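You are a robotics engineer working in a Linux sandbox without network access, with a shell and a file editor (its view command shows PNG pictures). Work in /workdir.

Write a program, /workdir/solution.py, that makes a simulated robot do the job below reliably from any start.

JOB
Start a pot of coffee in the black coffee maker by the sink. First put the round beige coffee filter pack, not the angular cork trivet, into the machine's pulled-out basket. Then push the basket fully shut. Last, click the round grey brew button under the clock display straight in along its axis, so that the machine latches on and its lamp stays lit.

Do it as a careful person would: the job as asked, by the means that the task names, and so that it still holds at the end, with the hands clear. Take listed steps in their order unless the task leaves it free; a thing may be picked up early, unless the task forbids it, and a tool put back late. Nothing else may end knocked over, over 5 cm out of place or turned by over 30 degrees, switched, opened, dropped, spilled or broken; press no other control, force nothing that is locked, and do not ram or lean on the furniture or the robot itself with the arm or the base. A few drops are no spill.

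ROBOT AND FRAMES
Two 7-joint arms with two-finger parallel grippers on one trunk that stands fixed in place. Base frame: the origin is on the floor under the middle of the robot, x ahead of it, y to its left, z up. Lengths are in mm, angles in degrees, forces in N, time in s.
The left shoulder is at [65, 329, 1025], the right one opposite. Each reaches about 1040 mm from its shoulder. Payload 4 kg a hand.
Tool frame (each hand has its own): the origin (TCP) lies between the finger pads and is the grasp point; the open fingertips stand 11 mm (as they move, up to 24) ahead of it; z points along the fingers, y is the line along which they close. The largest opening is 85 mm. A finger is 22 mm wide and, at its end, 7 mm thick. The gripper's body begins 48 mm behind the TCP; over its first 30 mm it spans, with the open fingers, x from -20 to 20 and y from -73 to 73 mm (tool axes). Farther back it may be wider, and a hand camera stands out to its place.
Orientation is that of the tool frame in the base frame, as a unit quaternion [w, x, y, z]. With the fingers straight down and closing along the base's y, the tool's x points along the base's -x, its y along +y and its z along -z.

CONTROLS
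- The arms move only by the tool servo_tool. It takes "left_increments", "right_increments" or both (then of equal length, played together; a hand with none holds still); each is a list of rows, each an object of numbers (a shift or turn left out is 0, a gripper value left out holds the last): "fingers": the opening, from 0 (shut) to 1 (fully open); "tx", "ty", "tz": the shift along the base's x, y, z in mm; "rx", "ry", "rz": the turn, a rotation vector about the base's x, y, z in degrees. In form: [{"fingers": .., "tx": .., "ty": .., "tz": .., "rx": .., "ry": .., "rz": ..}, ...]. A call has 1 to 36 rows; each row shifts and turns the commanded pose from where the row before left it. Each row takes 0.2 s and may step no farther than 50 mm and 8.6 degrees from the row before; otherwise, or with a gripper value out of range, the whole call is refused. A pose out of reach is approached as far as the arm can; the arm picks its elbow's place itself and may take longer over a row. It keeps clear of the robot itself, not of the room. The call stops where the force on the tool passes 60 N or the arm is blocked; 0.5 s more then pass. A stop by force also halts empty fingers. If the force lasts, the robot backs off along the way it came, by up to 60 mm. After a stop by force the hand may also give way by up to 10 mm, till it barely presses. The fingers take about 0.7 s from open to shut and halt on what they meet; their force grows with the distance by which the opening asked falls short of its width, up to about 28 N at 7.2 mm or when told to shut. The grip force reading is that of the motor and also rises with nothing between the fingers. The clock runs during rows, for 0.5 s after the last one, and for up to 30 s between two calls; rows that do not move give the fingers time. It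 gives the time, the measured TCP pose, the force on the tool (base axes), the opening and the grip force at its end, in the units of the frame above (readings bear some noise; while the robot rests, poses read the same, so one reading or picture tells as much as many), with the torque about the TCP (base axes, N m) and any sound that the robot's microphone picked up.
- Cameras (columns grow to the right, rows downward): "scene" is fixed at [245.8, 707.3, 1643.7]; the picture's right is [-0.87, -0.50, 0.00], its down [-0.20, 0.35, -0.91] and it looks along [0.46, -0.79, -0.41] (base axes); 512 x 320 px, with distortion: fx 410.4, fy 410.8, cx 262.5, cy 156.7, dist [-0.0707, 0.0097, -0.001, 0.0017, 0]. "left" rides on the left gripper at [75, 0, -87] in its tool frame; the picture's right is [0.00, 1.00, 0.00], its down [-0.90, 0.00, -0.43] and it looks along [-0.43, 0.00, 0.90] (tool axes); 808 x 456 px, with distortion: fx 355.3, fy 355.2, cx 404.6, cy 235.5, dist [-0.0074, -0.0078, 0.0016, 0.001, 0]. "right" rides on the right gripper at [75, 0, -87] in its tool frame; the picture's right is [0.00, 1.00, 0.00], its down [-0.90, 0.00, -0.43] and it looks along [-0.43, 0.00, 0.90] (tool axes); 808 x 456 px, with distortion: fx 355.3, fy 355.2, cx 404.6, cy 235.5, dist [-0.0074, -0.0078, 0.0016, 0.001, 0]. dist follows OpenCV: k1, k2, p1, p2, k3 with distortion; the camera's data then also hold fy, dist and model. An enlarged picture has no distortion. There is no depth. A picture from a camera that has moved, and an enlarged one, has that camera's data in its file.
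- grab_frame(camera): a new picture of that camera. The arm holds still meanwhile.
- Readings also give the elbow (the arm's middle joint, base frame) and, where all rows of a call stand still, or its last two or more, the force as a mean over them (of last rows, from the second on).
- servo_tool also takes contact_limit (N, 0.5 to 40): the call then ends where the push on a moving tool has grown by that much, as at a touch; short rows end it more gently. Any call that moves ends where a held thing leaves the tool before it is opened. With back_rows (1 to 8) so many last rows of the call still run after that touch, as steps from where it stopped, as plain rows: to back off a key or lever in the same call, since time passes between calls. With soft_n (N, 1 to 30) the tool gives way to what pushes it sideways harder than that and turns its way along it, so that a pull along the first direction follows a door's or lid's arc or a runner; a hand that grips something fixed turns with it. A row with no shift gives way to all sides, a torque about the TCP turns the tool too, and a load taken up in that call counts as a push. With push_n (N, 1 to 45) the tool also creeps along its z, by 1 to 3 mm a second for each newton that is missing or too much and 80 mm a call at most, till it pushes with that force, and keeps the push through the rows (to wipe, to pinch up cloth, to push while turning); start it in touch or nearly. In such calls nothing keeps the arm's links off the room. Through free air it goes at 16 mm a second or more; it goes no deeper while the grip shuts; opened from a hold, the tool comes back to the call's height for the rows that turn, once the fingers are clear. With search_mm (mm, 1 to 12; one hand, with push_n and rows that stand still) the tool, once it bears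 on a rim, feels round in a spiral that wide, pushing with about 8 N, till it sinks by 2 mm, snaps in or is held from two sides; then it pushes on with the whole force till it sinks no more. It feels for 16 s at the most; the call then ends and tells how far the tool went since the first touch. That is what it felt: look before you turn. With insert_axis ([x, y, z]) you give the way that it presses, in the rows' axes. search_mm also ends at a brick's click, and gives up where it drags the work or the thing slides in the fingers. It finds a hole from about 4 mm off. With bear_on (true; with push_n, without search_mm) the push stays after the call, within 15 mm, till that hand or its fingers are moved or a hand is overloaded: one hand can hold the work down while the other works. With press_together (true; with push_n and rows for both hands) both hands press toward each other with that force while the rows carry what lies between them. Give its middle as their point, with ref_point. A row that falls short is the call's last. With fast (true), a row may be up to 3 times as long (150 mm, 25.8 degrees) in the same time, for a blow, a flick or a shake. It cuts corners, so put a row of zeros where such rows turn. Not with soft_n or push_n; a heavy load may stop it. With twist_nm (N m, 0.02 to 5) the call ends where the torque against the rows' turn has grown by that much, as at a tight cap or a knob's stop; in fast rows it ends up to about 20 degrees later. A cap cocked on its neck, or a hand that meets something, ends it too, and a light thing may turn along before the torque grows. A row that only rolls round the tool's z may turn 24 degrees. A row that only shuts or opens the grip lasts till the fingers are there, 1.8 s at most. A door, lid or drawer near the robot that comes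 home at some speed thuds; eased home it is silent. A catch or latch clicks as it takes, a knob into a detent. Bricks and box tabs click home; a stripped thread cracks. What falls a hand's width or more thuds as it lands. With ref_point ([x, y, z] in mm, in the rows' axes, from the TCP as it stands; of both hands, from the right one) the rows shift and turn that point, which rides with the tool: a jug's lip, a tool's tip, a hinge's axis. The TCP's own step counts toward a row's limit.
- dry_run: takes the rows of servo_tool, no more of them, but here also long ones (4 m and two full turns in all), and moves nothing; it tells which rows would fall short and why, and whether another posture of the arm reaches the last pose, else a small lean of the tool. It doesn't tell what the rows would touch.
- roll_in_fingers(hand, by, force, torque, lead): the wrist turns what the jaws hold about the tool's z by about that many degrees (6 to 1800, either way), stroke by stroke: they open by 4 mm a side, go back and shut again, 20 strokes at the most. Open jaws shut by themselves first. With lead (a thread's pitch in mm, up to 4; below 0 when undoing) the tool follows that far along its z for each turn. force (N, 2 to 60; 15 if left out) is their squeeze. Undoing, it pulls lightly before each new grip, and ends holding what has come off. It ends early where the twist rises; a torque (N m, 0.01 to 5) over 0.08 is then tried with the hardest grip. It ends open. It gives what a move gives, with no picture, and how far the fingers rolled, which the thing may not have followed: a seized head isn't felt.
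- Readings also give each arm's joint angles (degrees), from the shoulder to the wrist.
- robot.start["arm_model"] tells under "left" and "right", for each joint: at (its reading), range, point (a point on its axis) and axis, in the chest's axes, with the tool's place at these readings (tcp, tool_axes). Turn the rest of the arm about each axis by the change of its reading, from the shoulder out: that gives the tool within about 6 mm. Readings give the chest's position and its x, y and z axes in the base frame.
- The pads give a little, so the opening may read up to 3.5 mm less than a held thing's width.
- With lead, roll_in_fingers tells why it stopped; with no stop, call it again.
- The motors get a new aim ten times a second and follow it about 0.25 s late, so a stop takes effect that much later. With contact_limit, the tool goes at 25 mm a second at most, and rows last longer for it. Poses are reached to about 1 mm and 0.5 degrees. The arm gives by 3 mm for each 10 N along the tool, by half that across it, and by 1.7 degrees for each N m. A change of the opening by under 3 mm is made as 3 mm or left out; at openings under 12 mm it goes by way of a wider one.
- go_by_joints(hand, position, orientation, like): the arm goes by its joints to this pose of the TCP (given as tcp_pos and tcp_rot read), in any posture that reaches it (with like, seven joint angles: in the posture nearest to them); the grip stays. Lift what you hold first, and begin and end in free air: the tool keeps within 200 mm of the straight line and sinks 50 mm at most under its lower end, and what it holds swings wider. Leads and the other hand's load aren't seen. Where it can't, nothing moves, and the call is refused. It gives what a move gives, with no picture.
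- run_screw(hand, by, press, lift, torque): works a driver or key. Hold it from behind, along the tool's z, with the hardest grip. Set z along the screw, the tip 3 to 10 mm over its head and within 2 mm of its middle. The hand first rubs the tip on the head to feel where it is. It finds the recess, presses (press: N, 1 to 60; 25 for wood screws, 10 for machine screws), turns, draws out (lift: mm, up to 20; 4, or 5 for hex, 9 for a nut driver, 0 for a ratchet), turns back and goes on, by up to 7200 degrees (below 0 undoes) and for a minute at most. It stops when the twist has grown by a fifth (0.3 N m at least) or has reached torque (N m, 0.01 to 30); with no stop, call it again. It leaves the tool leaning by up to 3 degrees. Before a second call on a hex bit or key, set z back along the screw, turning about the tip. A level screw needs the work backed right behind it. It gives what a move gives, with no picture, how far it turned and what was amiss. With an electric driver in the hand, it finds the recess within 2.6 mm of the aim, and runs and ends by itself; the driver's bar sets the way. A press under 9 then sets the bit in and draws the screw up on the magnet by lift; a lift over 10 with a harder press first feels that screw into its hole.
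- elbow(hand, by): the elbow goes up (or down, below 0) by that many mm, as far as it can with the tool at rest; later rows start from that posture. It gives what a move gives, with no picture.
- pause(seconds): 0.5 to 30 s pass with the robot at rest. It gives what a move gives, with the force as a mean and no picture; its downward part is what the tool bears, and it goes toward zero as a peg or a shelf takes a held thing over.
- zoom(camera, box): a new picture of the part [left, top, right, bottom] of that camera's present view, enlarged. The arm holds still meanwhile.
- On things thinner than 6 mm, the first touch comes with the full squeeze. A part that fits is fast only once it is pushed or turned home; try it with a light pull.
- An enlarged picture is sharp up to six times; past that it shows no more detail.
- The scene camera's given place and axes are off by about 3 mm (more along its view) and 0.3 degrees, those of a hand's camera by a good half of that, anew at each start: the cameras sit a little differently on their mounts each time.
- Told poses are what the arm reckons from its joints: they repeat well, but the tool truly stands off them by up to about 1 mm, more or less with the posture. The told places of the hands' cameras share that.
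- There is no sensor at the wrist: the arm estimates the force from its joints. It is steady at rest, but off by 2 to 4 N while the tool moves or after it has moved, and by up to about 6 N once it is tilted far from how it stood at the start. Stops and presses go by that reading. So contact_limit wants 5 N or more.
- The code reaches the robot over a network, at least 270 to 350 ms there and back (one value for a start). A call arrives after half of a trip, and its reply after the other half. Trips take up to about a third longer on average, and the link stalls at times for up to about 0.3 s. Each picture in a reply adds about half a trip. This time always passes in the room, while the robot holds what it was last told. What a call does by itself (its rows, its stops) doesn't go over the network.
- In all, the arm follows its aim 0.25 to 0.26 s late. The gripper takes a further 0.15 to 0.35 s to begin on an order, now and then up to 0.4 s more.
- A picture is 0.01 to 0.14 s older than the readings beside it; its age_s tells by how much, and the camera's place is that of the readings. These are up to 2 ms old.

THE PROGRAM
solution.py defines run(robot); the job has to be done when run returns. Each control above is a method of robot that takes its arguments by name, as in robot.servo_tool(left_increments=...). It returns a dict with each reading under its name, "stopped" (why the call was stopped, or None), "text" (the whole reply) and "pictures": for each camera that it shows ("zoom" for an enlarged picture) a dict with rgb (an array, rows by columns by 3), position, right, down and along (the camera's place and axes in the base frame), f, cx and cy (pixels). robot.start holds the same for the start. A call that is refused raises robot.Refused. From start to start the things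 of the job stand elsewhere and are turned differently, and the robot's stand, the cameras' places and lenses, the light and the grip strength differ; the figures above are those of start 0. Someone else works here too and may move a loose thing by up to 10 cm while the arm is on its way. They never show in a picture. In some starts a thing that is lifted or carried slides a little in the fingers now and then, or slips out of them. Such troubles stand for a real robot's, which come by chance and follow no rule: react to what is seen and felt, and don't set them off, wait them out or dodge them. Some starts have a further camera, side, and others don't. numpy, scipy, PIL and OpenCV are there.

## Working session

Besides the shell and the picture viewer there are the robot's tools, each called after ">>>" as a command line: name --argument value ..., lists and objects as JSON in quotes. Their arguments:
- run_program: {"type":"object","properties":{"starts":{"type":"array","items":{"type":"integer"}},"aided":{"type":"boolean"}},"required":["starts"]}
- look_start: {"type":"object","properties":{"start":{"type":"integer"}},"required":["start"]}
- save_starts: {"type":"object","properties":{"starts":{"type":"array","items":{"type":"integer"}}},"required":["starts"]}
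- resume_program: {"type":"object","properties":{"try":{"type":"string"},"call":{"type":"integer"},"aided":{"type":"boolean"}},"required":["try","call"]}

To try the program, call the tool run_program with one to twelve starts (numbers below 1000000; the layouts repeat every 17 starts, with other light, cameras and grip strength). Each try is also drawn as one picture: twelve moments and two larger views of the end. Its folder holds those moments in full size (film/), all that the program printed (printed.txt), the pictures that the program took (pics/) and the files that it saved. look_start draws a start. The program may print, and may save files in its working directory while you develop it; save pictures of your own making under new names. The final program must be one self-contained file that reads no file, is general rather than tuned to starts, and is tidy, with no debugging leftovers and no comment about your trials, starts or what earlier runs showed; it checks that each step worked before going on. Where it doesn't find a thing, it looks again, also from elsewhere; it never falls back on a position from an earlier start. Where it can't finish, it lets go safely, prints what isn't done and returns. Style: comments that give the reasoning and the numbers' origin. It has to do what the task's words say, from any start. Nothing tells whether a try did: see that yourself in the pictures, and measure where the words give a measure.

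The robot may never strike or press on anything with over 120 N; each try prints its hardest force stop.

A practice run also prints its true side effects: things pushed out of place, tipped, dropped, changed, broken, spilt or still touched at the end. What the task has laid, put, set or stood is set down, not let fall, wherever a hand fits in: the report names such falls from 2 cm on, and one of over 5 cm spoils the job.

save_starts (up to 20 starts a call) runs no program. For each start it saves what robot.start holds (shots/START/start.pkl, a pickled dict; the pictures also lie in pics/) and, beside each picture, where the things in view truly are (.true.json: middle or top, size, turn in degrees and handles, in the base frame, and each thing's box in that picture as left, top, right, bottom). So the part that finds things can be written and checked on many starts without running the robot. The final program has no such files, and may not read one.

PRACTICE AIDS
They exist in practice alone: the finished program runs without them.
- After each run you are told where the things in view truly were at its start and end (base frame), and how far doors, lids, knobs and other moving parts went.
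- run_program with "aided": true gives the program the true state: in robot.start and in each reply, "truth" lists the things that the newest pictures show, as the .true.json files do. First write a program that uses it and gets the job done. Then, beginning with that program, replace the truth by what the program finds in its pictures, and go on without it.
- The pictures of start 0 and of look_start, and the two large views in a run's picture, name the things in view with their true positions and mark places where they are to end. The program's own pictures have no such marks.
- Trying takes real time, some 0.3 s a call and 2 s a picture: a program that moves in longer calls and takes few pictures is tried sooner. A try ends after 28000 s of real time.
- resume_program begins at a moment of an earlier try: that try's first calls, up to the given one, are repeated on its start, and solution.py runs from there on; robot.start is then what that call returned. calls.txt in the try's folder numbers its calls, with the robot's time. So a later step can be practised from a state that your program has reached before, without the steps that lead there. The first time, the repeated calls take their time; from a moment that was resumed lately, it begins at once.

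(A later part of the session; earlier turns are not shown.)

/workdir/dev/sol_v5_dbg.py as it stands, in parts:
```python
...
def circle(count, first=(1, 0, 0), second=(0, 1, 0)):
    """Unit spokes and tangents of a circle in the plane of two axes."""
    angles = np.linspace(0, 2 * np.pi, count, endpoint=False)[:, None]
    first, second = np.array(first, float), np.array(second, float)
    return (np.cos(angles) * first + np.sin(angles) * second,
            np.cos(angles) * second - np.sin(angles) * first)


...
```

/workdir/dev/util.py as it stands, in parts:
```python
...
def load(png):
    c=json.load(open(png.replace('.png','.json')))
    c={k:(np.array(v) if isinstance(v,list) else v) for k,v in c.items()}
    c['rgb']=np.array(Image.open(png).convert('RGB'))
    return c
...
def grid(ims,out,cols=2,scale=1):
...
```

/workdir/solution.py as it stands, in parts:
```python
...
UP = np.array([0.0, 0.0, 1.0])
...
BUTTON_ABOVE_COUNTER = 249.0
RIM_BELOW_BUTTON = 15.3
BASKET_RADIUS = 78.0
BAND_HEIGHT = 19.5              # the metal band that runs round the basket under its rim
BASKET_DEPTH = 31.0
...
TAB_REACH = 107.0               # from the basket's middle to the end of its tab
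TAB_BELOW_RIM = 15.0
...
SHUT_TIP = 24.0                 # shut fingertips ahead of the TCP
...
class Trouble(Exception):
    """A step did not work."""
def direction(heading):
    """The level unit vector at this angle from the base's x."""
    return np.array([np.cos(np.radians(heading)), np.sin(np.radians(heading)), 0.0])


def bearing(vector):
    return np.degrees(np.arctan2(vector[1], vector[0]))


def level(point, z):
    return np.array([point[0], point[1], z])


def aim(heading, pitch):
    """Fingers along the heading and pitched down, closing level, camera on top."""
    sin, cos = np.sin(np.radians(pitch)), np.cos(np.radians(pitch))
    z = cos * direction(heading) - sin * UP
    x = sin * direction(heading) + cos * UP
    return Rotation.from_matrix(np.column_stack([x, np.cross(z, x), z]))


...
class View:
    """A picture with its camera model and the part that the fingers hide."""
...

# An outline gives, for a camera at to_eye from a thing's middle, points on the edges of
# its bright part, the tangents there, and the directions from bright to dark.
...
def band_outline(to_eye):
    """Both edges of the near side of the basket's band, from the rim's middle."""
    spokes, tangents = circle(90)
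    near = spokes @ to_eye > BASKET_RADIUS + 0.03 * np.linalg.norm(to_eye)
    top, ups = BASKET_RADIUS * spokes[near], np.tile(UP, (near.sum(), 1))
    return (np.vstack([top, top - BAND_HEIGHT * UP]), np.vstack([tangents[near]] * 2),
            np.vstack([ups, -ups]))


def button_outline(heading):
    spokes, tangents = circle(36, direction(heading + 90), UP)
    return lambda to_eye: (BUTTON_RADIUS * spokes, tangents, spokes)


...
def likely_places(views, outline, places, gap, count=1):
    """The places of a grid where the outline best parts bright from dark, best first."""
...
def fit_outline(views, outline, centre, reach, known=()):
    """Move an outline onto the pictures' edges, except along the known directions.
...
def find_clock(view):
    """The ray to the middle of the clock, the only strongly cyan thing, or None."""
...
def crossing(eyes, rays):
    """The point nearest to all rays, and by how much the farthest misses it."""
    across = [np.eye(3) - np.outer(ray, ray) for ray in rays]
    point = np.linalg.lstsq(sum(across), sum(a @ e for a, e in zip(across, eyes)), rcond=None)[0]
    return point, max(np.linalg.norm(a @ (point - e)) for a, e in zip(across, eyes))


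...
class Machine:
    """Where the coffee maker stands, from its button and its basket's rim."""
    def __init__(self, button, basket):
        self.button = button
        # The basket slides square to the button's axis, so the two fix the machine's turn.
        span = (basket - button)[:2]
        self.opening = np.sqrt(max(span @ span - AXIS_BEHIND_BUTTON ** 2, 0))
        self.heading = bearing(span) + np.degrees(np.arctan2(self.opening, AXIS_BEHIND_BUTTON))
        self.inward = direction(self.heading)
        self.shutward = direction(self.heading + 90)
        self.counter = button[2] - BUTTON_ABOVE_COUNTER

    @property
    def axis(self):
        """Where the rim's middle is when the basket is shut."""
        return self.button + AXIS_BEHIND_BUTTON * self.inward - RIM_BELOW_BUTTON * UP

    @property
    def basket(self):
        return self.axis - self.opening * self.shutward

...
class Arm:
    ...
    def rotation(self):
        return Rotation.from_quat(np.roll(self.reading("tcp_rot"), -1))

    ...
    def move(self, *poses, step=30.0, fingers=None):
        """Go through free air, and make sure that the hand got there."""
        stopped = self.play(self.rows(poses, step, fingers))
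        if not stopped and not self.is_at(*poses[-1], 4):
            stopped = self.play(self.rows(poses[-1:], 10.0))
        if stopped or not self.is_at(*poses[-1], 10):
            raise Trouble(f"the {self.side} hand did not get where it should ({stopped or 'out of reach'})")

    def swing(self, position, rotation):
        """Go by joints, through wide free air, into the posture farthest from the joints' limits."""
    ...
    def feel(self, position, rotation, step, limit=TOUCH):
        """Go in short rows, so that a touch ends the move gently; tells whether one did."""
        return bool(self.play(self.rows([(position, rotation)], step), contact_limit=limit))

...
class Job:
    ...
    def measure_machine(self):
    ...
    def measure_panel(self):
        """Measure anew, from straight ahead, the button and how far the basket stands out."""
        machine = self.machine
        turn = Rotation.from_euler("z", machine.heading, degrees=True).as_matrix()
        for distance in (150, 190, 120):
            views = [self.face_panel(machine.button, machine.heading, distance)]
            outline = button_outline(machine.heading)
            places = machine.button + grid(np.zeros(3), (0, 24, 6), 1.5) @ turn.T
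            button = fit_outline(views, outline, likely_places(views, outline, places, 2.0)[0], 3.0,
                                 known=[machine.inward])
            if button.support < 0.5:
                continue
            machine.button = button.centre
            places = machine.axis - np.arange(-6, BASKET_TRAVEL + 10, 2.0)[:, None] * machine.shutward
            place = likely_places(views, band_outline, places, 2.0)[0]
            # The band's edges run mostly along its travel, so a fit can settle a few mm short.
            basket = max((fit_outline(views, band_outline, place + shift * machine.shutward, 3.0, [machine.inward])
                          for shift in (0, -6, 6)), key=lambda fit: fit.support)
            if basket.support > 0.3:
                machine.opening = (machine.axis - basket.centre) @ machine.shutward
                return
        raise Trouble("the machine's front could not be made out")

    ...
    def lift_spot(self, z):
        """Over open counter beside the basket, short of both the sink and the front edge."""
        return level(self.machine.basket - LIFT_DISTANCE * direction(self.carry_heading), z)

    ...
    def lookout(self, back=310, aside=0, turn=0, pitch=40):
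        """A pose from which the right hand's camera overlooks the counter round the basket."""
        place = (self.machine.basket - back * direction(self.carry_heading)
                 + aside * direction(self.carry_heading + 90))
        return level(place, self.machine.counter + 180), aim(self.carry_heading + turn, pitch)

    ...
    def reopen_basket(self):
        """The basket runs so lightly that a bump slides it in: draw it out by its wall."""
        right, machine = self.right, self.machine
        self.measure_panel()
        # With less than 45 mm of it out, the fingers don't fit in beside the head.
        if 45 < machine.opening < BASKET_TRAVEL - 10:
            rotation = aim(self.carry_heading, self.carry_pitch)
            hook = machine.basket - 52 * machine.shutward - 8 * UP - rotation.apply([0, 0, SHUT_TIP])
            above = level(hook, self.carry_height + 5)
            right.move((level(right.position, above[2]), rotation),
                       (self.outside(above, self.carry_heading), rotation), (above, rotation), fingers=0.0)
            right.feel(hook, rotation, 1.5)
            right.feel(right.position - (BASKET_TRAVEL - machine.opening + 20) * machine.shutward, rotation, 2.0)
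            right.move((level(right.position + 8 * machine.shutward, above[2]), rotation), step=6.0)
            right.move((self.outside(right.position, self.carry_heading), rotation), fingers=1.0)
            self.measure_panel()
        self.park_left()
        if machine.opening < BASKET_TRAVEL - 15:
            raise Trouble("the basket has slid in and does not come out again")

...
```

View /workdir/dev/f2056.png

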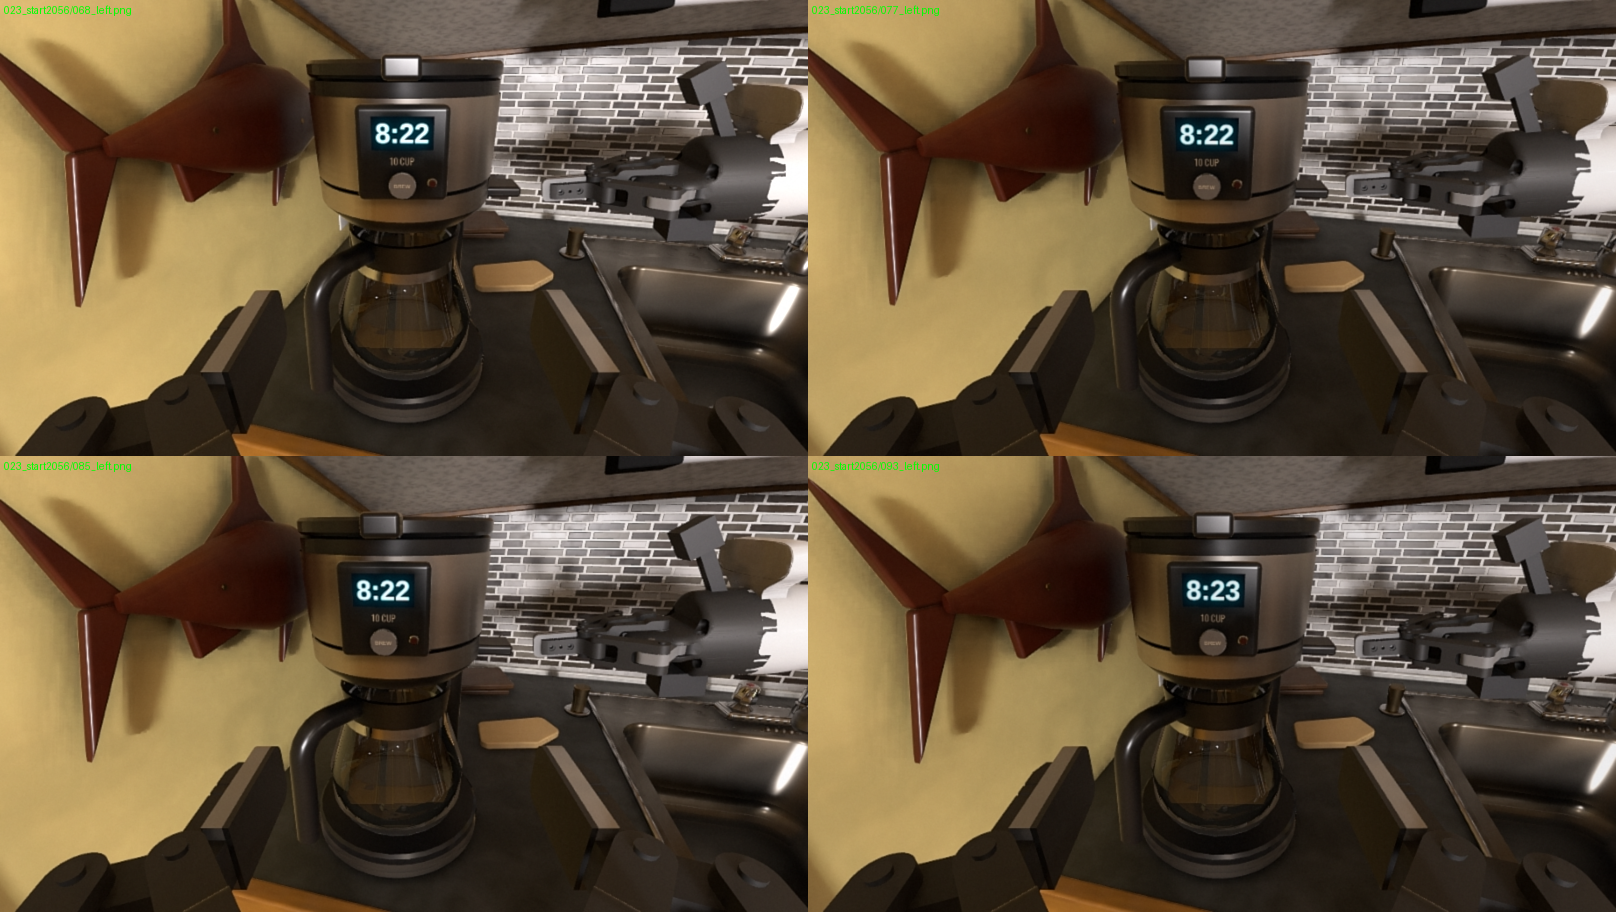

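View /workdir/runs/023_start2056/film.png

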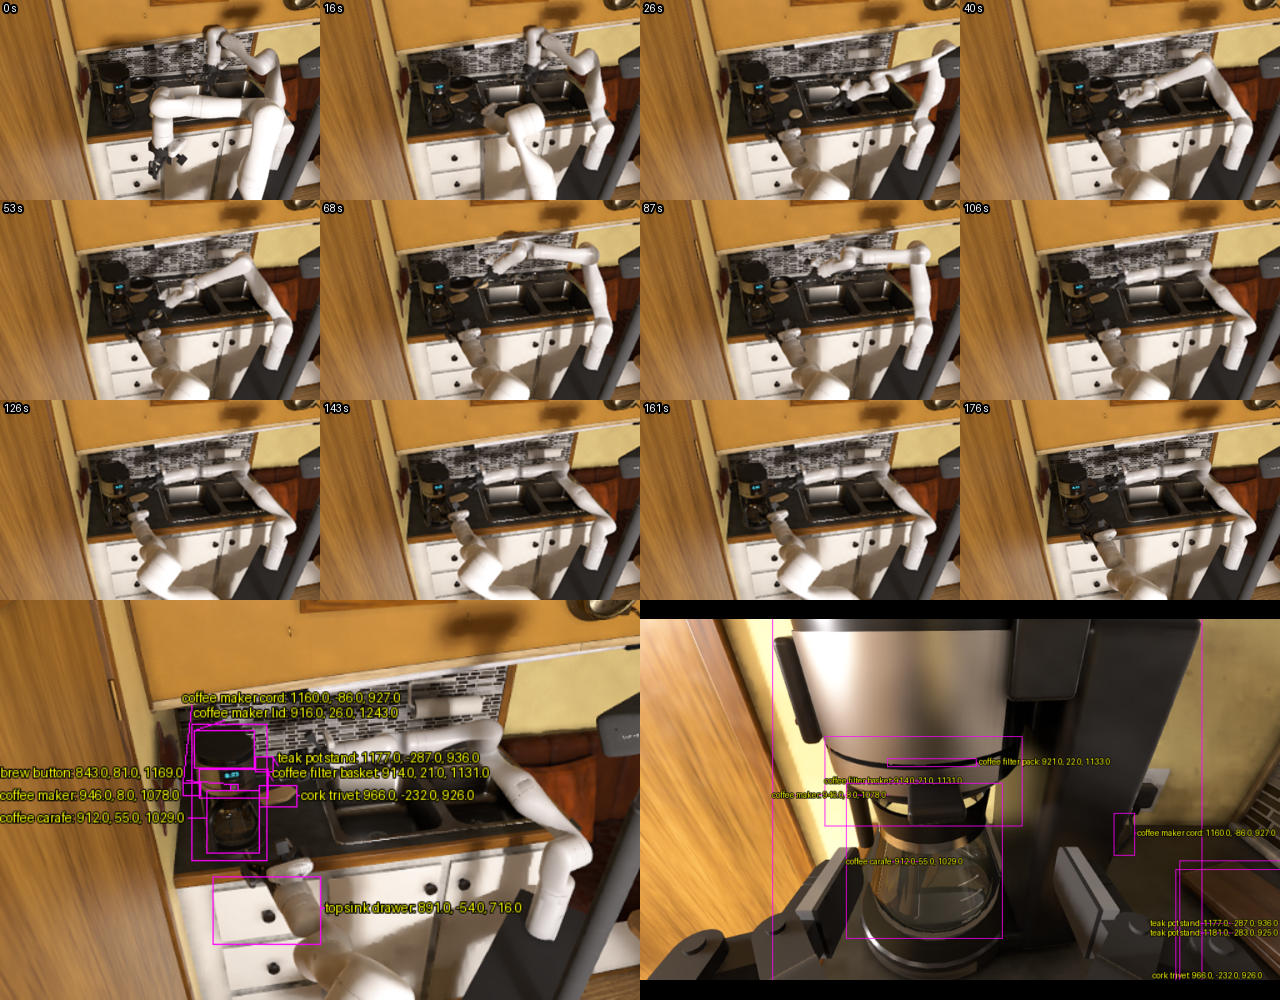

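```bash
cd /workdir && cat dev/util.py | head -60; cat > dev/replay.py <<'EOF'
import sys, json, glob, numpy as np
sys.path.insert(0,'/workdir')
from PIL import Image
import importlib.util
def load_mod(p):
    sp=importlib.util.spec_from_file_location('S',p); m=importlib.util.module_from_spec(sp); sp.loader.exec_module(m); return m
S=load_mod('/workdir/solution.py')
def view(p):
    d=json.load(open(p[:-4]+'.json')); d['rgb']=np.array(Image.open(p).convert('RGB')); return S.View(d)
def machine(run):
    L=sorted(glob.glob(run+'/pics/*_left.png'))
    vs=[view(p) for p in L[1:3]]
    rays=[S.find_clock(v) for v in vs]
    clock,miss=S.crossing([v.eye for v in vs],rays); sight=S.bearing(rays[0])
    guess = clock - S.CLOCK_ABOVE_BUTTON * S.UP - S.PANEL_BEHIND_BUTTON * S.direction(sight)
    views=[view(p) for p in L[3:5]]
    outline = S.button_outline(sight)
    place = S.likely_places(views, outline, S.grid(guess, (24, 24, 10), 1.5), 2.0)[0]
    button = S.fit_outline(views, outline, place, 3.0)
    guess_rim = (button.centre - S.RIM_BELOW_BUTTON * S.UP + S.AXIS_BEHIND_BUTTON * S.direction(sight) - S.BASKET_TRAVEL * S.direction(sight + 90))
    place = S.likely_places(views, S.band_outline, S.grid(guess_rim, (100, 100, 0), 3.0), 3.0)[0]
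    basket = S.fit_outline(views, S.band_outline, place, 5.0, known=[S.UP])
    return S.Machine(button.centre, basket.centre), button, basket, L[5:]
def panel(m,v):
    turn = S.Rotation.from_euler("z", m.heading, degrees=True).as_matrix()
    views=[v]; outline = S.button_outline(m.heading)
    places = m.button + S.grid(np.zeros(3), (0, 24, 6), 1.5) @ turn.T
    button = S.fit_outline(views, outline, S.likely_places(views, outline, places, 2.0)[0], 3.0, known=[m.inward])
    m.button=button.centre
    places = m.axis - np.arange(-6, S.BASKET_TRAVEL + 10, 2.0)[:, None] * m.shutward
    place = S.likely_places(views, S.band_outline, places, 2.0)[0]
    fits=[S.fit_outline(views, S.band_outline, place + s * m.shutward, 3.0, [m.inward]) for s in (0,-6,6)]
    return button,[(round((m.axis-f.centre)@m.shutward,2),round((f.centre-m.axis)[2],2),round(f.support,2)) for f in fits]
if __name__=='__main__':
    np.set_printoptions(precision=2,suppress=True,legacy='1.25')
    for pat in sys.argv[1:]:
      for run in sorted(glob.glob(pat)):
        m,b,k,L=machine(run)
        print(run, 'h',round(m.heading,2),'open',round(m.opening,1), b.centre, round(b.support,2), k.centre, round(k.support,2))
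        for p in L:
            v=view(p)
            if np.linalg.norm((v.eye-m.button)[:2])<225: continue
            bt,f=panel(m,v); print('    ',p[-12:],bt.centre,f)
EOF
python dev/replay.py 'runs/023_*' 'runs/022_*'
```

```text
import json,pickle,numpy as np,cv2
from PIL import Image
def load(png):
    c=json.load(open(png.replace('.png','.json')))
    c={k:(np.array(v) if isinstance(v,list) else v) for k,v in c.items()}
    c['rgb']=np.array(Image.open(png).convert('RGB'))
    return c
def K(c): return np.array([[c['f'],0,c['cx']],[0,c.get('fy',c['f']),c['cy']],[0,0,1.]])
def ray(c,u,v):
    p=cv2.undistortPoints(np.array([[[u,v]]],float),K(c),np.array(c.get('dist',np.zeros(5)),float))[0,0]
    d=c['right']*p[0]+c['down']*p[1]+c['along']; return d/np.linalg.norm(d)
def proj(c,P):
    d=np.atleast_2d(P)-c['position']; q=np.stack([d@c['right'],d@c['down'],d@c['along']],1)
    return cv2.projectPoints(q,np.zeros(3),np.zeros(3),K(c),np.array(c.get('dist',np.zeros(5)),float))[0][:,0]
def tri(obs):
    A=np.zeros((3,3));b=np.zeros(3)
    for c,u,v in obs:
        d=ray(c,u,v);M=np.eye(3)-np.outer(d,d);A+=M;b+=M@c['position']
    P=np.linalg.solve(A,b)
    return P,[np.linalg.norm(np.cross(P-c['position'],ray(c,u,v))) for c,u,v in obs]
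def onz(c,u,v,z):
    d=ray(c,u,v); return c['position']+d*(z-c['position'][2])/d[2]
def offset(s):
    t=json.load(open(f'shots/{s%17}/pics/000_scene.true.json'))['things']
    return np.array([o for o in t if o['name']=='toilet door'][0]['pivot'])-np.array([819,375,0.])
def circ(x,y,z,R,step=4):
    a=np.radians(np.arange(0,360,step)); return np.c_[x+R*np.cos(a),y+R*np.sin(a),np.full(len(a),z)]
def overlay(c,sets,gamma=.7):
    im=np.ascontiguousarray(np.clip((c['rgb']/255.)**gamma*255,0,255).astype(np.uint8))
    for P,col in sets:
        for q in proj(c,P):
            if abs(q).max()<5000: cv2.circle(im,(int(round(q[0])),int(round(q[1]))),1,col,-1)
    return im
def grid(ims,out,cols=2,scale=1):
    ims=[cv2.resize(i,None,fx=scale,fy=scale,interpolation=cv2.INTER_AREA) if scale!=1 else i for i in ims]
    h=max(i.shape[0] for i in ims);w=max(i.shape[1] for i in ims);rows=-(-len(ims)//cols)
    W=np.zeros((h*rows,w*cols,3),np.uint8)
    for k,i in enumerate(ims):
        if i.ndim==2: i=np.dstack([i]*3)
        W[k//cols*h:k//cols*h+i.shape[0],k%cols*w:k%cols*w+i.shape[1]]=i
    Image.fromarray(W).save(out)
runs/023_start123456 h -32.93 open 140.6 [ 830.98   66.42 1170.29] 1.0 [ 833.42 -102.72 1154.99] 0.78
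     067_left.png [ 831.01   66.47 1170.45] [(-0.06, -0.45, 0.74), (-0.0, -0.44, 0.74), (-0.09, -0.43, 0.76)]
runs/023_start2052 h -32.87 open 140.2 [ 866.79   31.15 1169.6 ] 0.97 [ 869.62 -137.66 1154.3 ] 0.77
     069_left.png [ 866.83   31.21 1170.03] [(0.24, -0.06, 0.73), (0.2, -0.07, 0.73), (0.25, -0.07, 0.73)]
runs/023_start2053 h -32.66 open 140.9 [ 831.29   -3.38 1169.64] 0.86 [ 834.42 -172.69 1154.34] 0.71
     023_left.png [ 831.03   -3.78 1169.72] [(140.41, 0.07, 0.7), (140.38, 0.08, 0.7), (134.67, 1.41, 0.59)]
     081_left.png [ 831.17   -3.57 1170.12] [(0.57, -0.18, 0.74), (0.59, -0.18, 0.73), (0.56, -0.2, 0.74)]
runs/023_start2054 h -33.02 open 140.4 [ 794.9    32.97 1169.84] 0.93 [ 797.21 -135.95 1154.54] 0.73
     072_left.png [ 794.71   32.69 1170.4 ] [(-0.02, -0.41, 0.74), (-0.0, -0.44, 0.74), (-0.01, -0.42, 0.74)]
runs/023_start2055 h -33.26 open 138.6 [ 867.22   31.09 1169.91] 1.0 [ 869.81 -136.33 1154.61] 0.71
     066_left.png [ 867.31   31.24 1170.02] [(-0.09, -0.01, 0.77), (-0.11, -0.03, 0.77), (-0.02, -0.01, 0.76)]
runs/023_start2056 h -31.8 open 141.2 [ 829.9    63.73 1168.04] 0.76 [ 835.35 -105.85 1152.74] 0.61
     068_left.png [ 830.06   63.98 1168.54] [(2.07, -0.41, 0.72), (2.09, -0.42, 0.72), (2.04, -0.43, 0.72)]
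     077_left.png [ 832.23   67.48 1168.54] [(3.54, -0.5, 0.68), (3.58, -0.51, 0.68), (3.56, -0.51, 0.68)]
     085_left.png [ 840.05   80.1  1169.  ] [(6.44, -0.35, 0.75), (6.41, -0.36, 0.75), (6.43, -0.35, 0.75)]
     093_left.png [ 839.97   79.97 1168.76] [(6.43, -0.25, 0.72), (6.46, -0.26, 0.72), (6.39, -0.26, 0.7)]
runs/023_start31337 h -32.99 open 139.8 [ 866.72   31.81 1169.46] 0.97 [ 869.43 -136.64 1154.16] 0.64
     061_left.png [ 866.69   31.75 1170.06] [(-0.31, -0.35, 0.7), (-0.31, -0.36, 0.7), (-0.31, -0.37, 0.69)]
runs/023_start400019 h -34.15 open 137.7 [ 832.91   -4.55 1171.09] 0.88 [ 833.4  -171.3  1155.79] 0.53
     062_left.png [ 832.96   -4.48 1170.87] [(-1.74, -0.38, 0.76), (-1.76, -0.39, 0.76), (-1.77, -0.38, 0.76)]
runs/023_start52001 h -33.02 open 140.4 [ 869.08   32.89 1167.58] 0.94 [ 871.36 -136.08 1152.28] 0.69
     064_left.png [ 868.8    32.46 1168.92] [(-0.37, -0.76, 0.78), (-0.37, -0.75, 0.78), (-0.43, -0.74, 0.76)]
runs/023_start654321 h -33.62 open 139.8 [ 829.12   69.08 1169.67] 0.88 [ 829.99  -99.38 1154.37] 0.76
     066_left.png [ 829.46   69.59 1169.73] [(-1.12, -0.37, 0.73), (-1.0, -0.36, 0.73), (-1.09, -0.38, 0.73)]
runs/023_start77777 h -32.99 open 140.1 [ 831.85   68.18 1170.76] 0.92 [ 834.4  -100.52 1155.46] 0.6
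     064_left.png [ 831.69   67.94 1171.49] [(-0.21, -0.19, 0.7), (-0.17, -0.18, 0.7), (-0.21, -0.19, 0.7)]
runs/023_start908070 h -33.0 open 139.3 [ 865.25   30.59 1169.77] 0.96 [ 868.19 -137.47 1154.47] 0.73
     064_left.png [ 865.3    30.67 1170.3 ] [(0.15, -0.26, 0.73), (0.17, -0.29, 0.73), (0.15, -0.26, 0.73)]
runs/022_start2040 h -33.19 open 140.7 [ 831.27   65.81 1170.88] 0.97 [ 832.91 -103.4  1155.58] 0.74
     062_left.png [ 831.47   66.12 1170.89] [(0.01, -0.58, 0.77), (0.06, -0.57, 0.77), (0.02, -0.56, 0.77)]
runs/022_start2041 h -32.71 open 140.8 [ 830.98   65.52 1174.73] 0.96 [ 833.97 -103.77 1159.43] 0.76
     070_left.png [ 831.11   65.73 1174.47] [(-0.47, -0.33, 0.74), (-0.49, -0.33, 0.76), (-0.48, -0.33, 0.74)]
runs/022_start2042 h -32.84 open 140.7 [ 831.59   69.05 1169.93] 0.92 [ 834.29 -100.12 1154.63] 0.64
     064_left.png [ 831.44   68.83 1170.74] [(-0.1, -0.3, 0.76), (-0.11, -0.28, 0.76), (-0.09, -0.3, 0.76)]
runs/022_start2043 h -32.95 open 139.6 [ 830.87   -4.7  1166.96] 0.86 [ 833.82 -172.98 1151.66] 0.69
     068_left.png [ 830.64   -5.06 1167.76] [(0.55, 0.04, 0.74), (0.51, 0.04, 0.74), (0.53, 0.03, 0.74)]
runs/022_start2044 h -33.38 open 139.5 [ 832.07   67.26 1170.64] 1.0 [ 833.82 -100.95 1155.34] 0.79
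     023_left.png [ 832.04   67.21 1170.32] [(133.03, 1.23, 0.58), (139.11, 0.12, 0.7), (133.05, 1.22, 0.57)]
     076_left.png [ 832.28   67.58 1170.95] [(-0.41, -0.17, 0.75), (-0.39, -0.15, 0.74), (-0.41, -0.16, 0.75)]
runs/022_start2045 h -32.3 open 140.1 [ 793.17   34.17 1169.83] 0.96 [ 797.77 -134.46 1154.53] 0.72
     064_left.png [ 793.02   33.92 1169.97] [(0.94, 0.29, 0.72), (0.87, 0.29, 0.73), (0.91, 0.29, 0.73)]
runs/022_start2046 h -33.06 open 139.4 [ 867.81   31.72 1169.18] 0.97 [ 870.57 -136.35 1153.89] 0.67
     064_left.png [ 868.01   32.02 1169.49] [(-0.24, -0.16, 0.74), (-0.26, -0.13, 0.74), (-0.25, -0.15, 0.76)]
runs/022_start2047 h -33.55 open 139.9 [ 867.23   32.32 1169.35] 0.9 [ 868.28 -136.19 1154.05] 0.73
     064_left.png [ 867.19   32.26 1169.5 ] [(-0.75, -0.48, 0.78), (-0.76, -0.47, 0.78), (-0.75, -0.49, 0.78)]
runs/022_start2048 h -32.97 open 139.9 [ 831.78   65.15 1170.56] 1.0 [ 834.52 -103.34 1155.26] 0.77
     023_left.png [ 831.53   64.77 1170.37] [(139.86, 0.23, 0.68), (139.85, 0.25, 0.68), (139.86, 0.23, 0.68)]
     081_left.png [ 831.65   64.95 1170.82] [(-0.12, -0.15, 0.77), (-0.16, -0.18, 0.76), (-0.21, -0.16, 0.77)]
runs/022_start2049 h -32.47 open 141.6 [ 830.57   -3.08 1171.55] 0.85 [ 833.85 -173.04 1156.25] 0.65
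     023_left.png [ 830.47   -3.24 1171.6 ] [(136.89, 0.34, 0.53), (141.95, -0.54, 0.77), (137.08, 0.29, 0.58)]
     081_left.png [ 830.54   -3.12 1171.67] [(0.61, -0.22, 0.76), (0.66, -0.22, 0.76), (0.67, -0.21, 0.76)]
runs/022_start2050 h -32.95 open 140.5 [ 831.84   66.94 1169.67] 1.0 [ 834.28 -102.09 1154.37] 0.77
     025_left.png [ 831.51   66.45 1169.57] [(140.04, 0.25, 0.74), (140.18, 0.24, 0.74), (135.22, 1.05, 0.55)]
     063_left.png [ 831.59   66.56 1169.7 ] [(140.67, 0.12, 0.75), (140.69, 0.12, 0.75), (140.26, 0.18, 0.67)]
     118_left.png [ 831.67   66.69 1170.05] [(-0.27, -0.27, 0.76), (-0.27, -0.27, 0.76), (-0.26, -0.27, 0.76)]
runs/022_start2051 h -32.56 open 138.9 [ 830.69   67.34 1169.15] 0.96 [ 835.18 -100.31 1153.85] 0.43
     023_left.png [ 830.95   67.75 1170.26] [(135.44, 0.94, 0.53), (141.51, -0.53, 0.69), (135.52, 0.94, 0.5)]
     081_left.png [ 830.91   67.68 1169.52] [(0.77, -0.42, 0.73), (0.73, -0.4, 0.72), (0.76, -0.41, 0.73)]
```

```bash
cd /workdir && python - <<'EOF'
import sys; sys.path.insert(0,'dev')
import numpy as np, cv2
from util import *
ims=[]
for p,box in (('runs/023_start2056/pics/068_left.png',(290,45,540,245)),('runs/023_start2053/pics/023_left.png',(290,45,540,245)),('runs/023_start2056/pics/009_left.png',(290,45,540,245)),('runs/023_start2056/pics/011_left.png',(290,45,540,245))):
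    c=load(p); x0,y0,x1,y1=box
    im=np.clip((c['rgb'][y0:y1,x0:x1]/255.)**.6*255,0,255).astype(np.uint8)
    ims.append(cv2.resize(im,None,fx=3,fy=3,interpolation=cv2.INTER_CUBIC))
grid(ims,'dev/head.png')
EOF
```

```text
(no output)
```

View /workdir/dev/head.png

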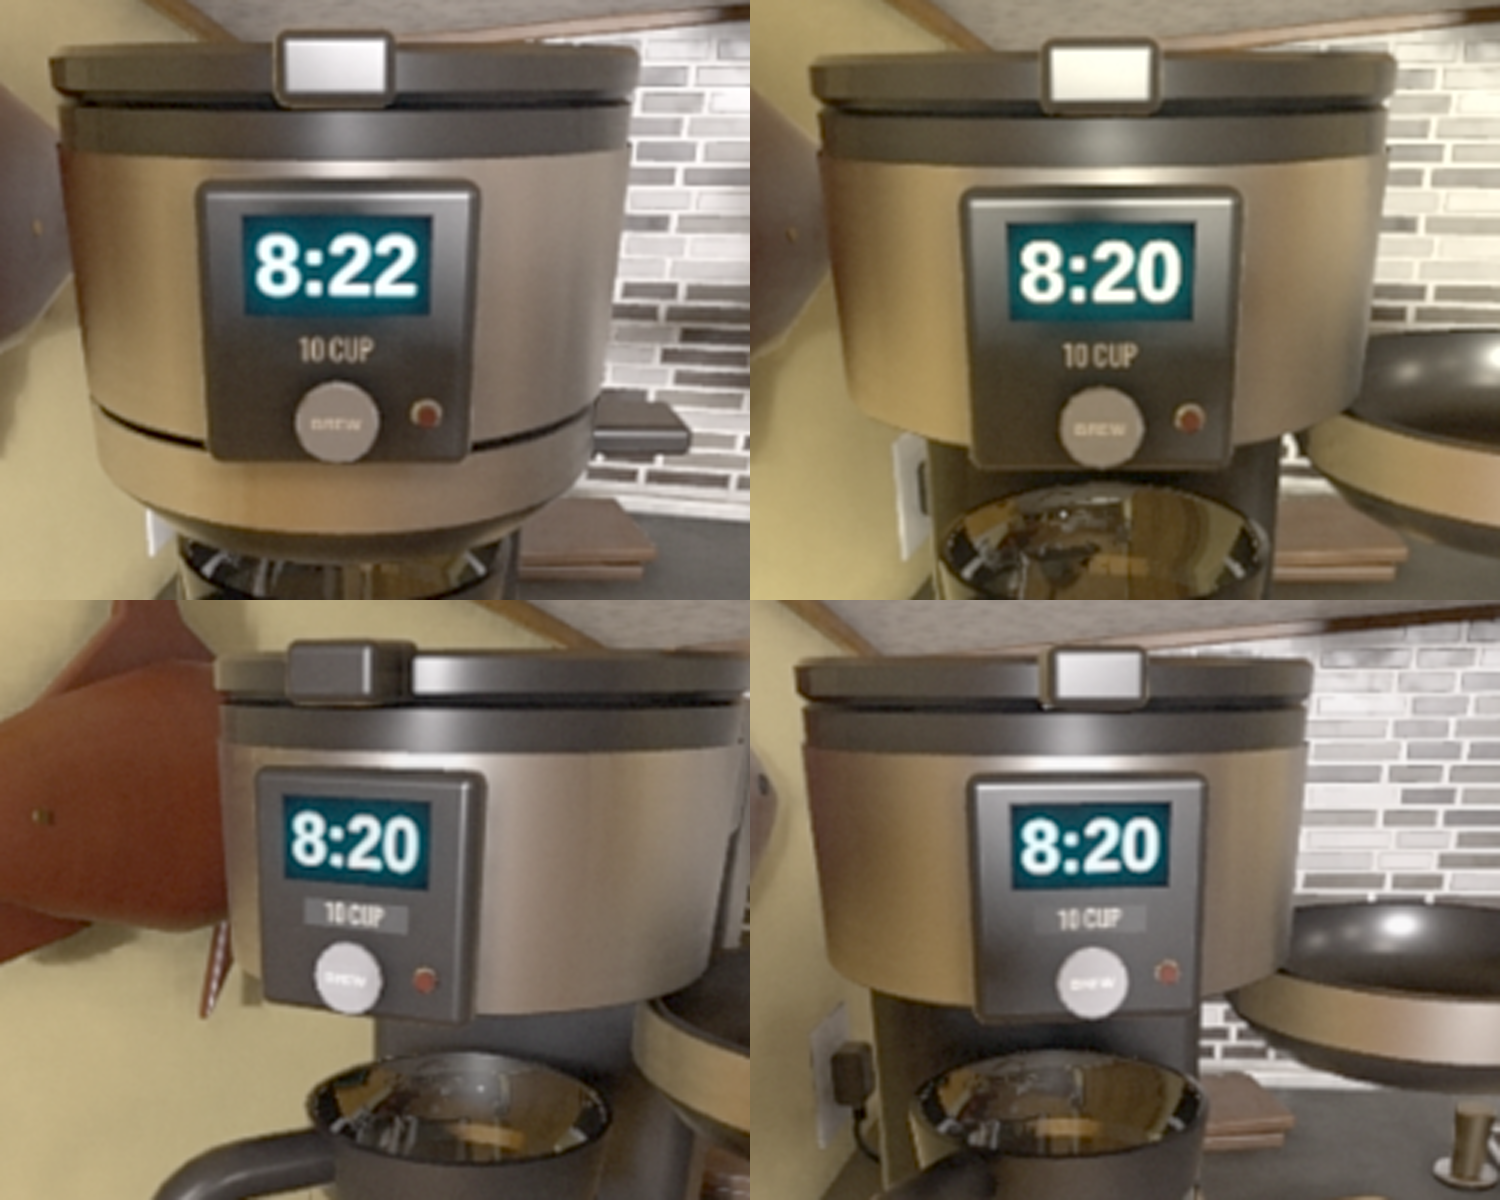

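```bash
cd /workdir && cat > dev/headfit.py <<'EOF'
import sys; sys.path.insert(0,'dev')
from replay import *
import pickle, os
np.set_printoptions(precision=2,suppress=True,legacy='1.25')
def head_outline(heading,R,H,side=36):
    spokes,tangents=S.circle(180)
    beside=np.abs(R*spokes@S.direction(heading+90))>side
    def outline(to_eye):
        near=beside&(spokes@to_eye>R+0.03*np.linalg.norm(to_eye))
        return R*spokes[near]+H*S.UP, tangents[near], np.tile(-S.UP,(near.sum(),1))
    return outline
def collect():
    out=[]
    for run in sorted(glob.glob('runs/02[0-3]_*')):
        try: m,b,k,L=machine(run)
        except Exception as e: print(run,e); continue
        for p in L:
            v=view(p)
            if np.linalg.norm((v.eye-m.button)[:2])<225: continue
            bt,f=panel(m,v); f=max(f,key=lambda x:x[2])
            out.append((p,m.button.copy(),m.heading,f))
    pickle.dump(out,open('dev/panels.pkl','wb'))
if __name__=='__main__':
    if not os.path.exists('dev/panels.pkl'): collect()
    data=pickle.load(open('dev/panels.pkl','rb'))
    views=[view(d[0]) for d in data]
    for R,H in ((78,2.5),(80,2.5),(81,3),(82,3.5),(84,4)):
        rows=[]
        for (p,button,h,f),v in zip(data,views):
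            axis=button+94*S.direction(h)-15.3*S.UP; sh=S.direction(h+90)
            fit=S.fit_outline([v],head_outline(h,R,H),axis,3.0,[S.direction(h)])
            lat=(fit.centre-axis)@sh
            rows.append((f[0],f[0]+lat,(fit.centre-axis)[2],fit.support,h+np.degrees(lat/94)))
        r=np.array(rows); s=r[:,0]<20
        print(R,H,'shut n',s.sum(),'old',r[s,0].mean().round(2),r[s,0].std().round(2),'new',r[s,1].mean().round(2),r[s,1].std().round(2),r[s,1].min().round(2),r[s,1].max().round(2),'dz',r[s,2].mean().round(2),'sup',r[s,3].mean().round(2),r[s,3].min().round(2),'head',np.percentile(r[s,4],[0,10,50,90,100]))
        print('     open n',(~s).sum(),r[~s,1].round(1),r[~s,3].round(2),r[~s,4].round(1))
EOF
python dev/headfit.py
```

```text
78 2.5 shut n 44 old 0.4 1.57 new -0.02 0.12 -0.21 0.3 dz -0.01 sup 0.93 0.87 head [-35.84 -33.19 -33.03 -32.75 -32.5 ]
     open n 24 [140.8  60.3 139.3 139.1 140.9 141.  138.5 138.2 138.4 138.7 139.  138.8
 138.8 138.9 139.  139.  138.5 138.9 139.4 140.3 139.3 139.9 139.9 139.2] [0.46 0.63 0.48 0.52 0.55 0.56 0.58 0.56 0.58 0.62 0.53 0.47 0.6  0.62
 0.5  0.57 0.46 0.49 0.48 0.6  0.54 0.54 0.52 0.57] [-33.9 -33.6 -33.5 -33.6 -33.2 -33.1 -33.8 -34.  -33.8 -34.  -33.8 -33.5
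 -33.7 -33.8 -33.5 -33.1 -33.2 -33.5 -33.2 -33.5 -33.4 -33.4 -33.6 -33.4]
80 2.5 shut n 44 old 0.4 1.57 new 0.37 0.23 -0.14 0.86 dz 1.18 sup 0.85 0.75 head [-35.62 -33.05 -32.8  -32.44 -32.34]
     open n 24 [142.   61.4 140.2 140.6 141.3 141.3 138.9 138.2 139.8 140.4 139.4 139.1
 139.9 139.4 140.4 139.7 139.1 139.8 140.6 141.3 140.4 140.8 140.9 139.6] [0.48 0.62 0.48 0.47 0.47 0.49 0.53 0.45 0.49 0.53 0.38 0.43 0.6  0.47
 0.49 0.54 0.4  0.43 0.5  0.57 0.54 0.54 0.45 0.51] [-33.1 -33.  -33.  -32.7 -33.  -32.9 -33.5 -34.  -32.9 -33.  -33.5 -33.3
 -33.1 -33.5 -32.6 -32.7 -32.8 -33.  -32.5 -32.8 -32.7 -32.9 -32.9 -33.2]
81 3 shut n 44 old 0.4 1.57 new 0.75 0.29 -0.06 1.31 dz 1.18 sup 0.77 0.66 head [-35.63 -32.87 -32.55 -32.17 -32.07]
     open n 24 [142.4  61.7 140.7 140.3 141.9 141.7 139.8 138.7 140.1 140.  140.  138.3
 140.6 139.6 141.1 140.5 139.8 140.5 141.4 142.1 140.5 141.1 141.5 138.5] [0.48 0.6  0.46 0.4  0.44 0.52 0.44 0.46 0.46 0.46 0.33 0.33 0.5  0.46
 0.46 0.54 0.33 0.42 0.46 0.52 0.5  0.54 0.48 0.44] [-32.9 -32.8 -32.6 -32.9 -32.6 -32.7 -33.  -33.7 -32.7 -33.2 -33.1 -33.8
 -32.7 -33.3 -32.2 -32.2 -32.4 -32.5 -32.  -32.4 -32.7 -32.7 -32.6 -33.8]
82 3.5 shut n 44 old 0.4 1.57 new 1.07 0.33 0.25 1.68 dz 1.17 sup 0.7 0.62 head [-35.35 -32.81 -32.35 -31.95 -31.81]
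     open n 24 [139.9  62.3 141.  140.8 142.9 142.6 140.3 138.7 139.2 138.3 139.9 137.7
 141.1 138.9 139.9 141.1 139.1 141.1 141.7 142.9 140.9 141.7 142.1 138.4] [0.35 0.58 0.46 0.29 0.46 0.51 0.38 0.44 0.46 0.44 0.31 0.38 0.44 0.44
 0.42 0.46 0.33 0.38 0.44 0.5  0.5  0.54 0.44 0.38] [-34.4 -32.4 -32.5 -32.5 -32.  -32.1 -32.7 -33.7 -33.3 -34.3 -33.2 -34.2
 -32.4 -33.7 -32.9 -31.8 -32.8 -32.2 -31.9 -31.9 -32.4 -32.3 -32.2 -33.9]
84 4 shut n 44 old 0.4 1.57 new 1.32 0.65 0.18 4.83 dz 1.65 sup 0.6 0.53 head [-34.81 -32.87 -32.18 -31.84 -31.46]
     open n 24 [140.8  62.  142.2 140.  144.2 143.6 140.3 140.  139.3 139.9 141.1 138.9
 140.6 139.3 139.4 141.1 140.1 140.  141.3 145.  142.1 143.2 142.3 137.8] [0.31 0.48 0.44 0.27 0.42 0.44 0.35 0.39 0.47 0.41 0.31 0.41 0.37 0.38
 0.4  0.33 0.25 0.23 0.3  0.46 0.44 0.47 0.35 0.38] [-33.9 -32.6 -31.8 -33.  -31.2 -31.5 -32.7 -32.9 -33.2 -33.3 -32.5 -33.4
 -32.6 -33.5 -33.2 -31.8 -32.2 -32.8 -32.1 -30.6 -31.7 -31.4 -32.1 -34.2]
```

```bash
cd /workdir && cp solution.py dev/sol_v6.py && cat dev/ed.py dev/mk.py && python - <<'EOF'
s=open('solution.py').read()
def rep(a,b):
    global s
    assert s.count(a)==1,(s.count(a),a)
    s=s.replace(a,b)
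rep('''BASKET_RADIUS = 78.0
''','''BASKET_RADIUS = 78.0            # also that of the head's lower edge
SEAM = 2.5                      # the dark gap between that edge and the rim
PANEL_HALF_WIDTH = 36.0
''')
rep('''def button_outline(heading):''','''def head_outline(heading):
    """The head's lower edge on both sides of the panel, from the shut rim's middle."""
    spokes, tangents = circle(180)
    beside = np.abs(BASKET_RADIUS * spokes @ direction(heading + 90)) > PANEL_HALF_WIDTH

    def outline(to_eye):
        seen = beside & facing(spokes, to_eye)
        return BASKET_RADIUS * spokes[seen] + SEAM * UP, tangents[seen], np.tile(-UP, (seen.sum(), 1))
    return outline


def button_outline(heading):''')
rep('''    near = spokes @ to_eye > BASKET_RADIUS + 0.03 * np.linalg.norm(to_eye)
''','''    near = facing(spokes, to_eye)
''')
rep('''# An outline gives,''','''def facing(spokes, to_eye):
    """Which spokes of the basket or the head end on its near side, short of the grazing ones."""
    return spokes @ to_eye > BASKET_RADIUS + 0.03 * np.linalg.norm(to_eye)


# An outline gives,''')
rep('''        self.inward = direction(self.heading)
        self.shutward = direction(self.heading + 90)
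        self.counter = button[2] - BUTTON_ABOVE_COUNTER
''','''        self.counter = button[2] - BUTTON_ABOVE_COUNTER

    @property
    def inward(self):
        return direction(self.heading)

    @property
    def shutward(self):
        return direction(self.heading + 90)
''')
rep('''            machine.button = button.centre
            places = machine.axis''','''            machine.button = button.centre
            # Each degree of error in the heading would read as 1.6 mm of opening. So take the
            # heading from the head itself, whose edge is sharp once the basket is under it.
            head = fit_outline(views, head_outline(machine.heading), machine.axis, 3.0, [machine.inward])
            if head.support > 0.7:
                machine.heading = bearing(head.centre - button.centre)
            places = machine.axis''')
rep('''            self.measure_panel()
            # The band's place is measured to about 1.5 mm.
            if machine.opening < 2.0:
                right.move((clear, rotation))
                return
        raise Trouble(f"the basket still stands out by {machine.opening:.0f} mm")
''','''            stood = machine.button
            self.measure_panel()
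            # If the whole machine gave way, the basket has met a stop: a harder push would only
            # shove it. That stop is its home if the camera agrees even roughly (it reads to 0.5 mm).
            shoved = (machine.button - stood) @ way > 2.5
            if machine.opening < (4.0 if shoved else 1.5):
                right.move((clear, rotation))
                return
            if shoved:
                break
        raise Trouble(f"the basket still stands out by {machine.opening:.0f} mm")
''')
open('solution.py','w').write(s)
open('dev/final.py','w').write(s)
EOF
grep -n "" runs/023_start2056/calls.txt | sed -n 40,52p; cat dev/harness.py | head -40
```

```text
class Ed:
    def __init__(s,f='solution.py'): s.f=f; s.s=open(f).read()
    def rep(s,a,b):
        assert s.s.count(a)==1,(s.s.count(a),a)
        s.s=s.s.replace(a,b)
    def between(s,a,b,new):
        i=s.s.index(a); j=s.s.index(b,i); s.s=s.s[:i]+new+s.s[j:]
    def save(s): open(s.f,'w').write(s.s)
import sys,json
starts=[]
for s in range(17):
    t=json.load(open(f'shots/{s}/pics/000_scene.true.json'))['things']
    starts.append([o for o in t if 'pack' in o['name']][0]['centre'][:2])
open('solution.py','w').write(open('dev/main.py').read()+open('dev/harness.py').read().replace('__STARTS__',repr(starts)).replace('__SCEN__',sys.argv[1]))
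40:40 87.4 s servo_tool
41:41 87.7 s grab_frame
42:42 90.2 s servo_tool
43:43 91.8 s go_by_joints
44:44 94.0 s servo_tool
45:45 96.9 s servo_tool
46:46 98.2 s servo_tool
47:47 106.2 s servo_tool
48:48 107.3 s servo_tool
49:49 112.3 s servo_tool
50:50 114.2 s servo_tool
51:51 116.0 s servo_tool
52:52 116.4 s grab_frame


# ======================= practice harness
STARTS = __STARTS__
SCEN = __SCEN__
_run = run
def run(robot):
    things = robot.start["truth"]
    things = things if isinstance(things, list) else things["things"]
    p = np.array([o for o in things if "pack" in o["name"]][0]["centre"])[:2]
    lay = int(np.linalg.norm(np.array(STARTS) - p, axis=1).argmin())
    kind, *arg = SCEN[lay]
    print("scenario", lay, kind, arg)
    job = Job(robot); right = job.right
    job.measure_machine(); m = job.machine
    right.swing(*job.lookout())
    if kind == "bump":
        way = m.shutward; rotation = aim(m.heading + 78, 8)
        job.search_pack()
        home = m.axis - TAB_REACH * way - TAB_BELOW_RIM * UP - rotation.apply([0, 0, SHUT_TIP])
        clear = home - 175 * way
        around = level(m.basket - 175 * direction(m.heading + 60), home[2] + 10)
        right.move((around, aim(m.heading + 60, 18)), (clear, rotation), fingers=0.0)
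        right.move((home - arg[0] * way, rotation), step=4.0)
        right.move((clear, rotation), (around, aim(m.heading + 60, 18)), (job.lift_spot(job.carry_height), aim(job.carry_heading, 45)), fingers=1.0)
        job.reopen_basket()
    else:
        for i in range(5):
            try:
                pack = job.search_pack()
                heading, pitch = job.plan_grasp(pack, 0)
                job.straddle(pack, heading, pitch); job.squeeze()
                raised = right.position + 25 * UP; rot = right.rotation
                right.move((raised, rot), step=6.0)
                break
            except Trouble:
                job.let_go()
        right.move((job.outside(raised, heading), rot), (job.lift_spot(raised[2]), aim(job.carry_heading, pitch)), step=15.0)
        if kind == "place":
            a, d = arg
```

```bash
cd /workdir && python - <<'EOF'
import json
t=json.load(open('shots/0/pics/000_scene.true.json'))['things']
print([o for o in t if 'basket' in o['name']])
EOF
cat dev/final.py > solution.py; cat >> solution.py <<'EOF'


def run(robot):
    job = Job(robot); right = job.right
    job.measure_machine(); m = job.machine
    print("heading", m.heading)
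    right.swing(*job.lookout())
    way = m.shutward; rotation = aim(m.heading + 78, 8)
    home = m.axis - TAB_REACH * way - TAB_BELOW_RIM * UP - rotation.apply([0, 0, SHUT_TIP])
    clear = home - 175 * way
    around = level(m.basket - 175 * direction(m.heading + 60), home[2] + 10)
    right.move((job.lift_spot(job.carry_height), aim(job.carry_heading, job.carry_pitch)))
    right.move((around, aim(m.heading + 60, 18)), (clear, rotation), fingers=0.0)
    for gap in (60, 30, 18, 13, 10, 8, 6.5, 5, 3.5, 2, 0):
        right.feel(home - gap * way, rotation, 3.0 if gap > 15 else 0.6, 10)
        right.move((right.position - 25 * way, rotation), step=6.0)
        job.measure_panel()
        t = robot.grab_frame(camera="left")["truth"]
        t = t if isinstance(t, list) else t["things"]
        b = [o for o in t if o["name"] == "coffee filter basket"][0]
        print(gap, "read", round(m.opening, 1), "heading", round(m.heading, 1), {k: v for k, v in b.items() if k in ("slid", "slid_to", "at", "open", "value", "position")} or b)
        right.move((right.position + 22 * way, rotation), step=6.0)
EOF
```

```text
[{'name': 'inside of the coffee filter basket', 'top': [834.0, -102.0, 1124.0], 'size': [92.0, 92.0], 'yaw': -123.0}, {'name': 'coffee filter basket', 'centre': [829.0, -109.0, 1131.0], 'handles': [[781.0, -183.0, 1139.0]], 'moves': 'slides', 'axis': [-0.54, -0.84, 0.0], 'now': 140.0, 'shut_open': [0.0, 140.0], 'box': [202, 159, 263, 194]}]
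```

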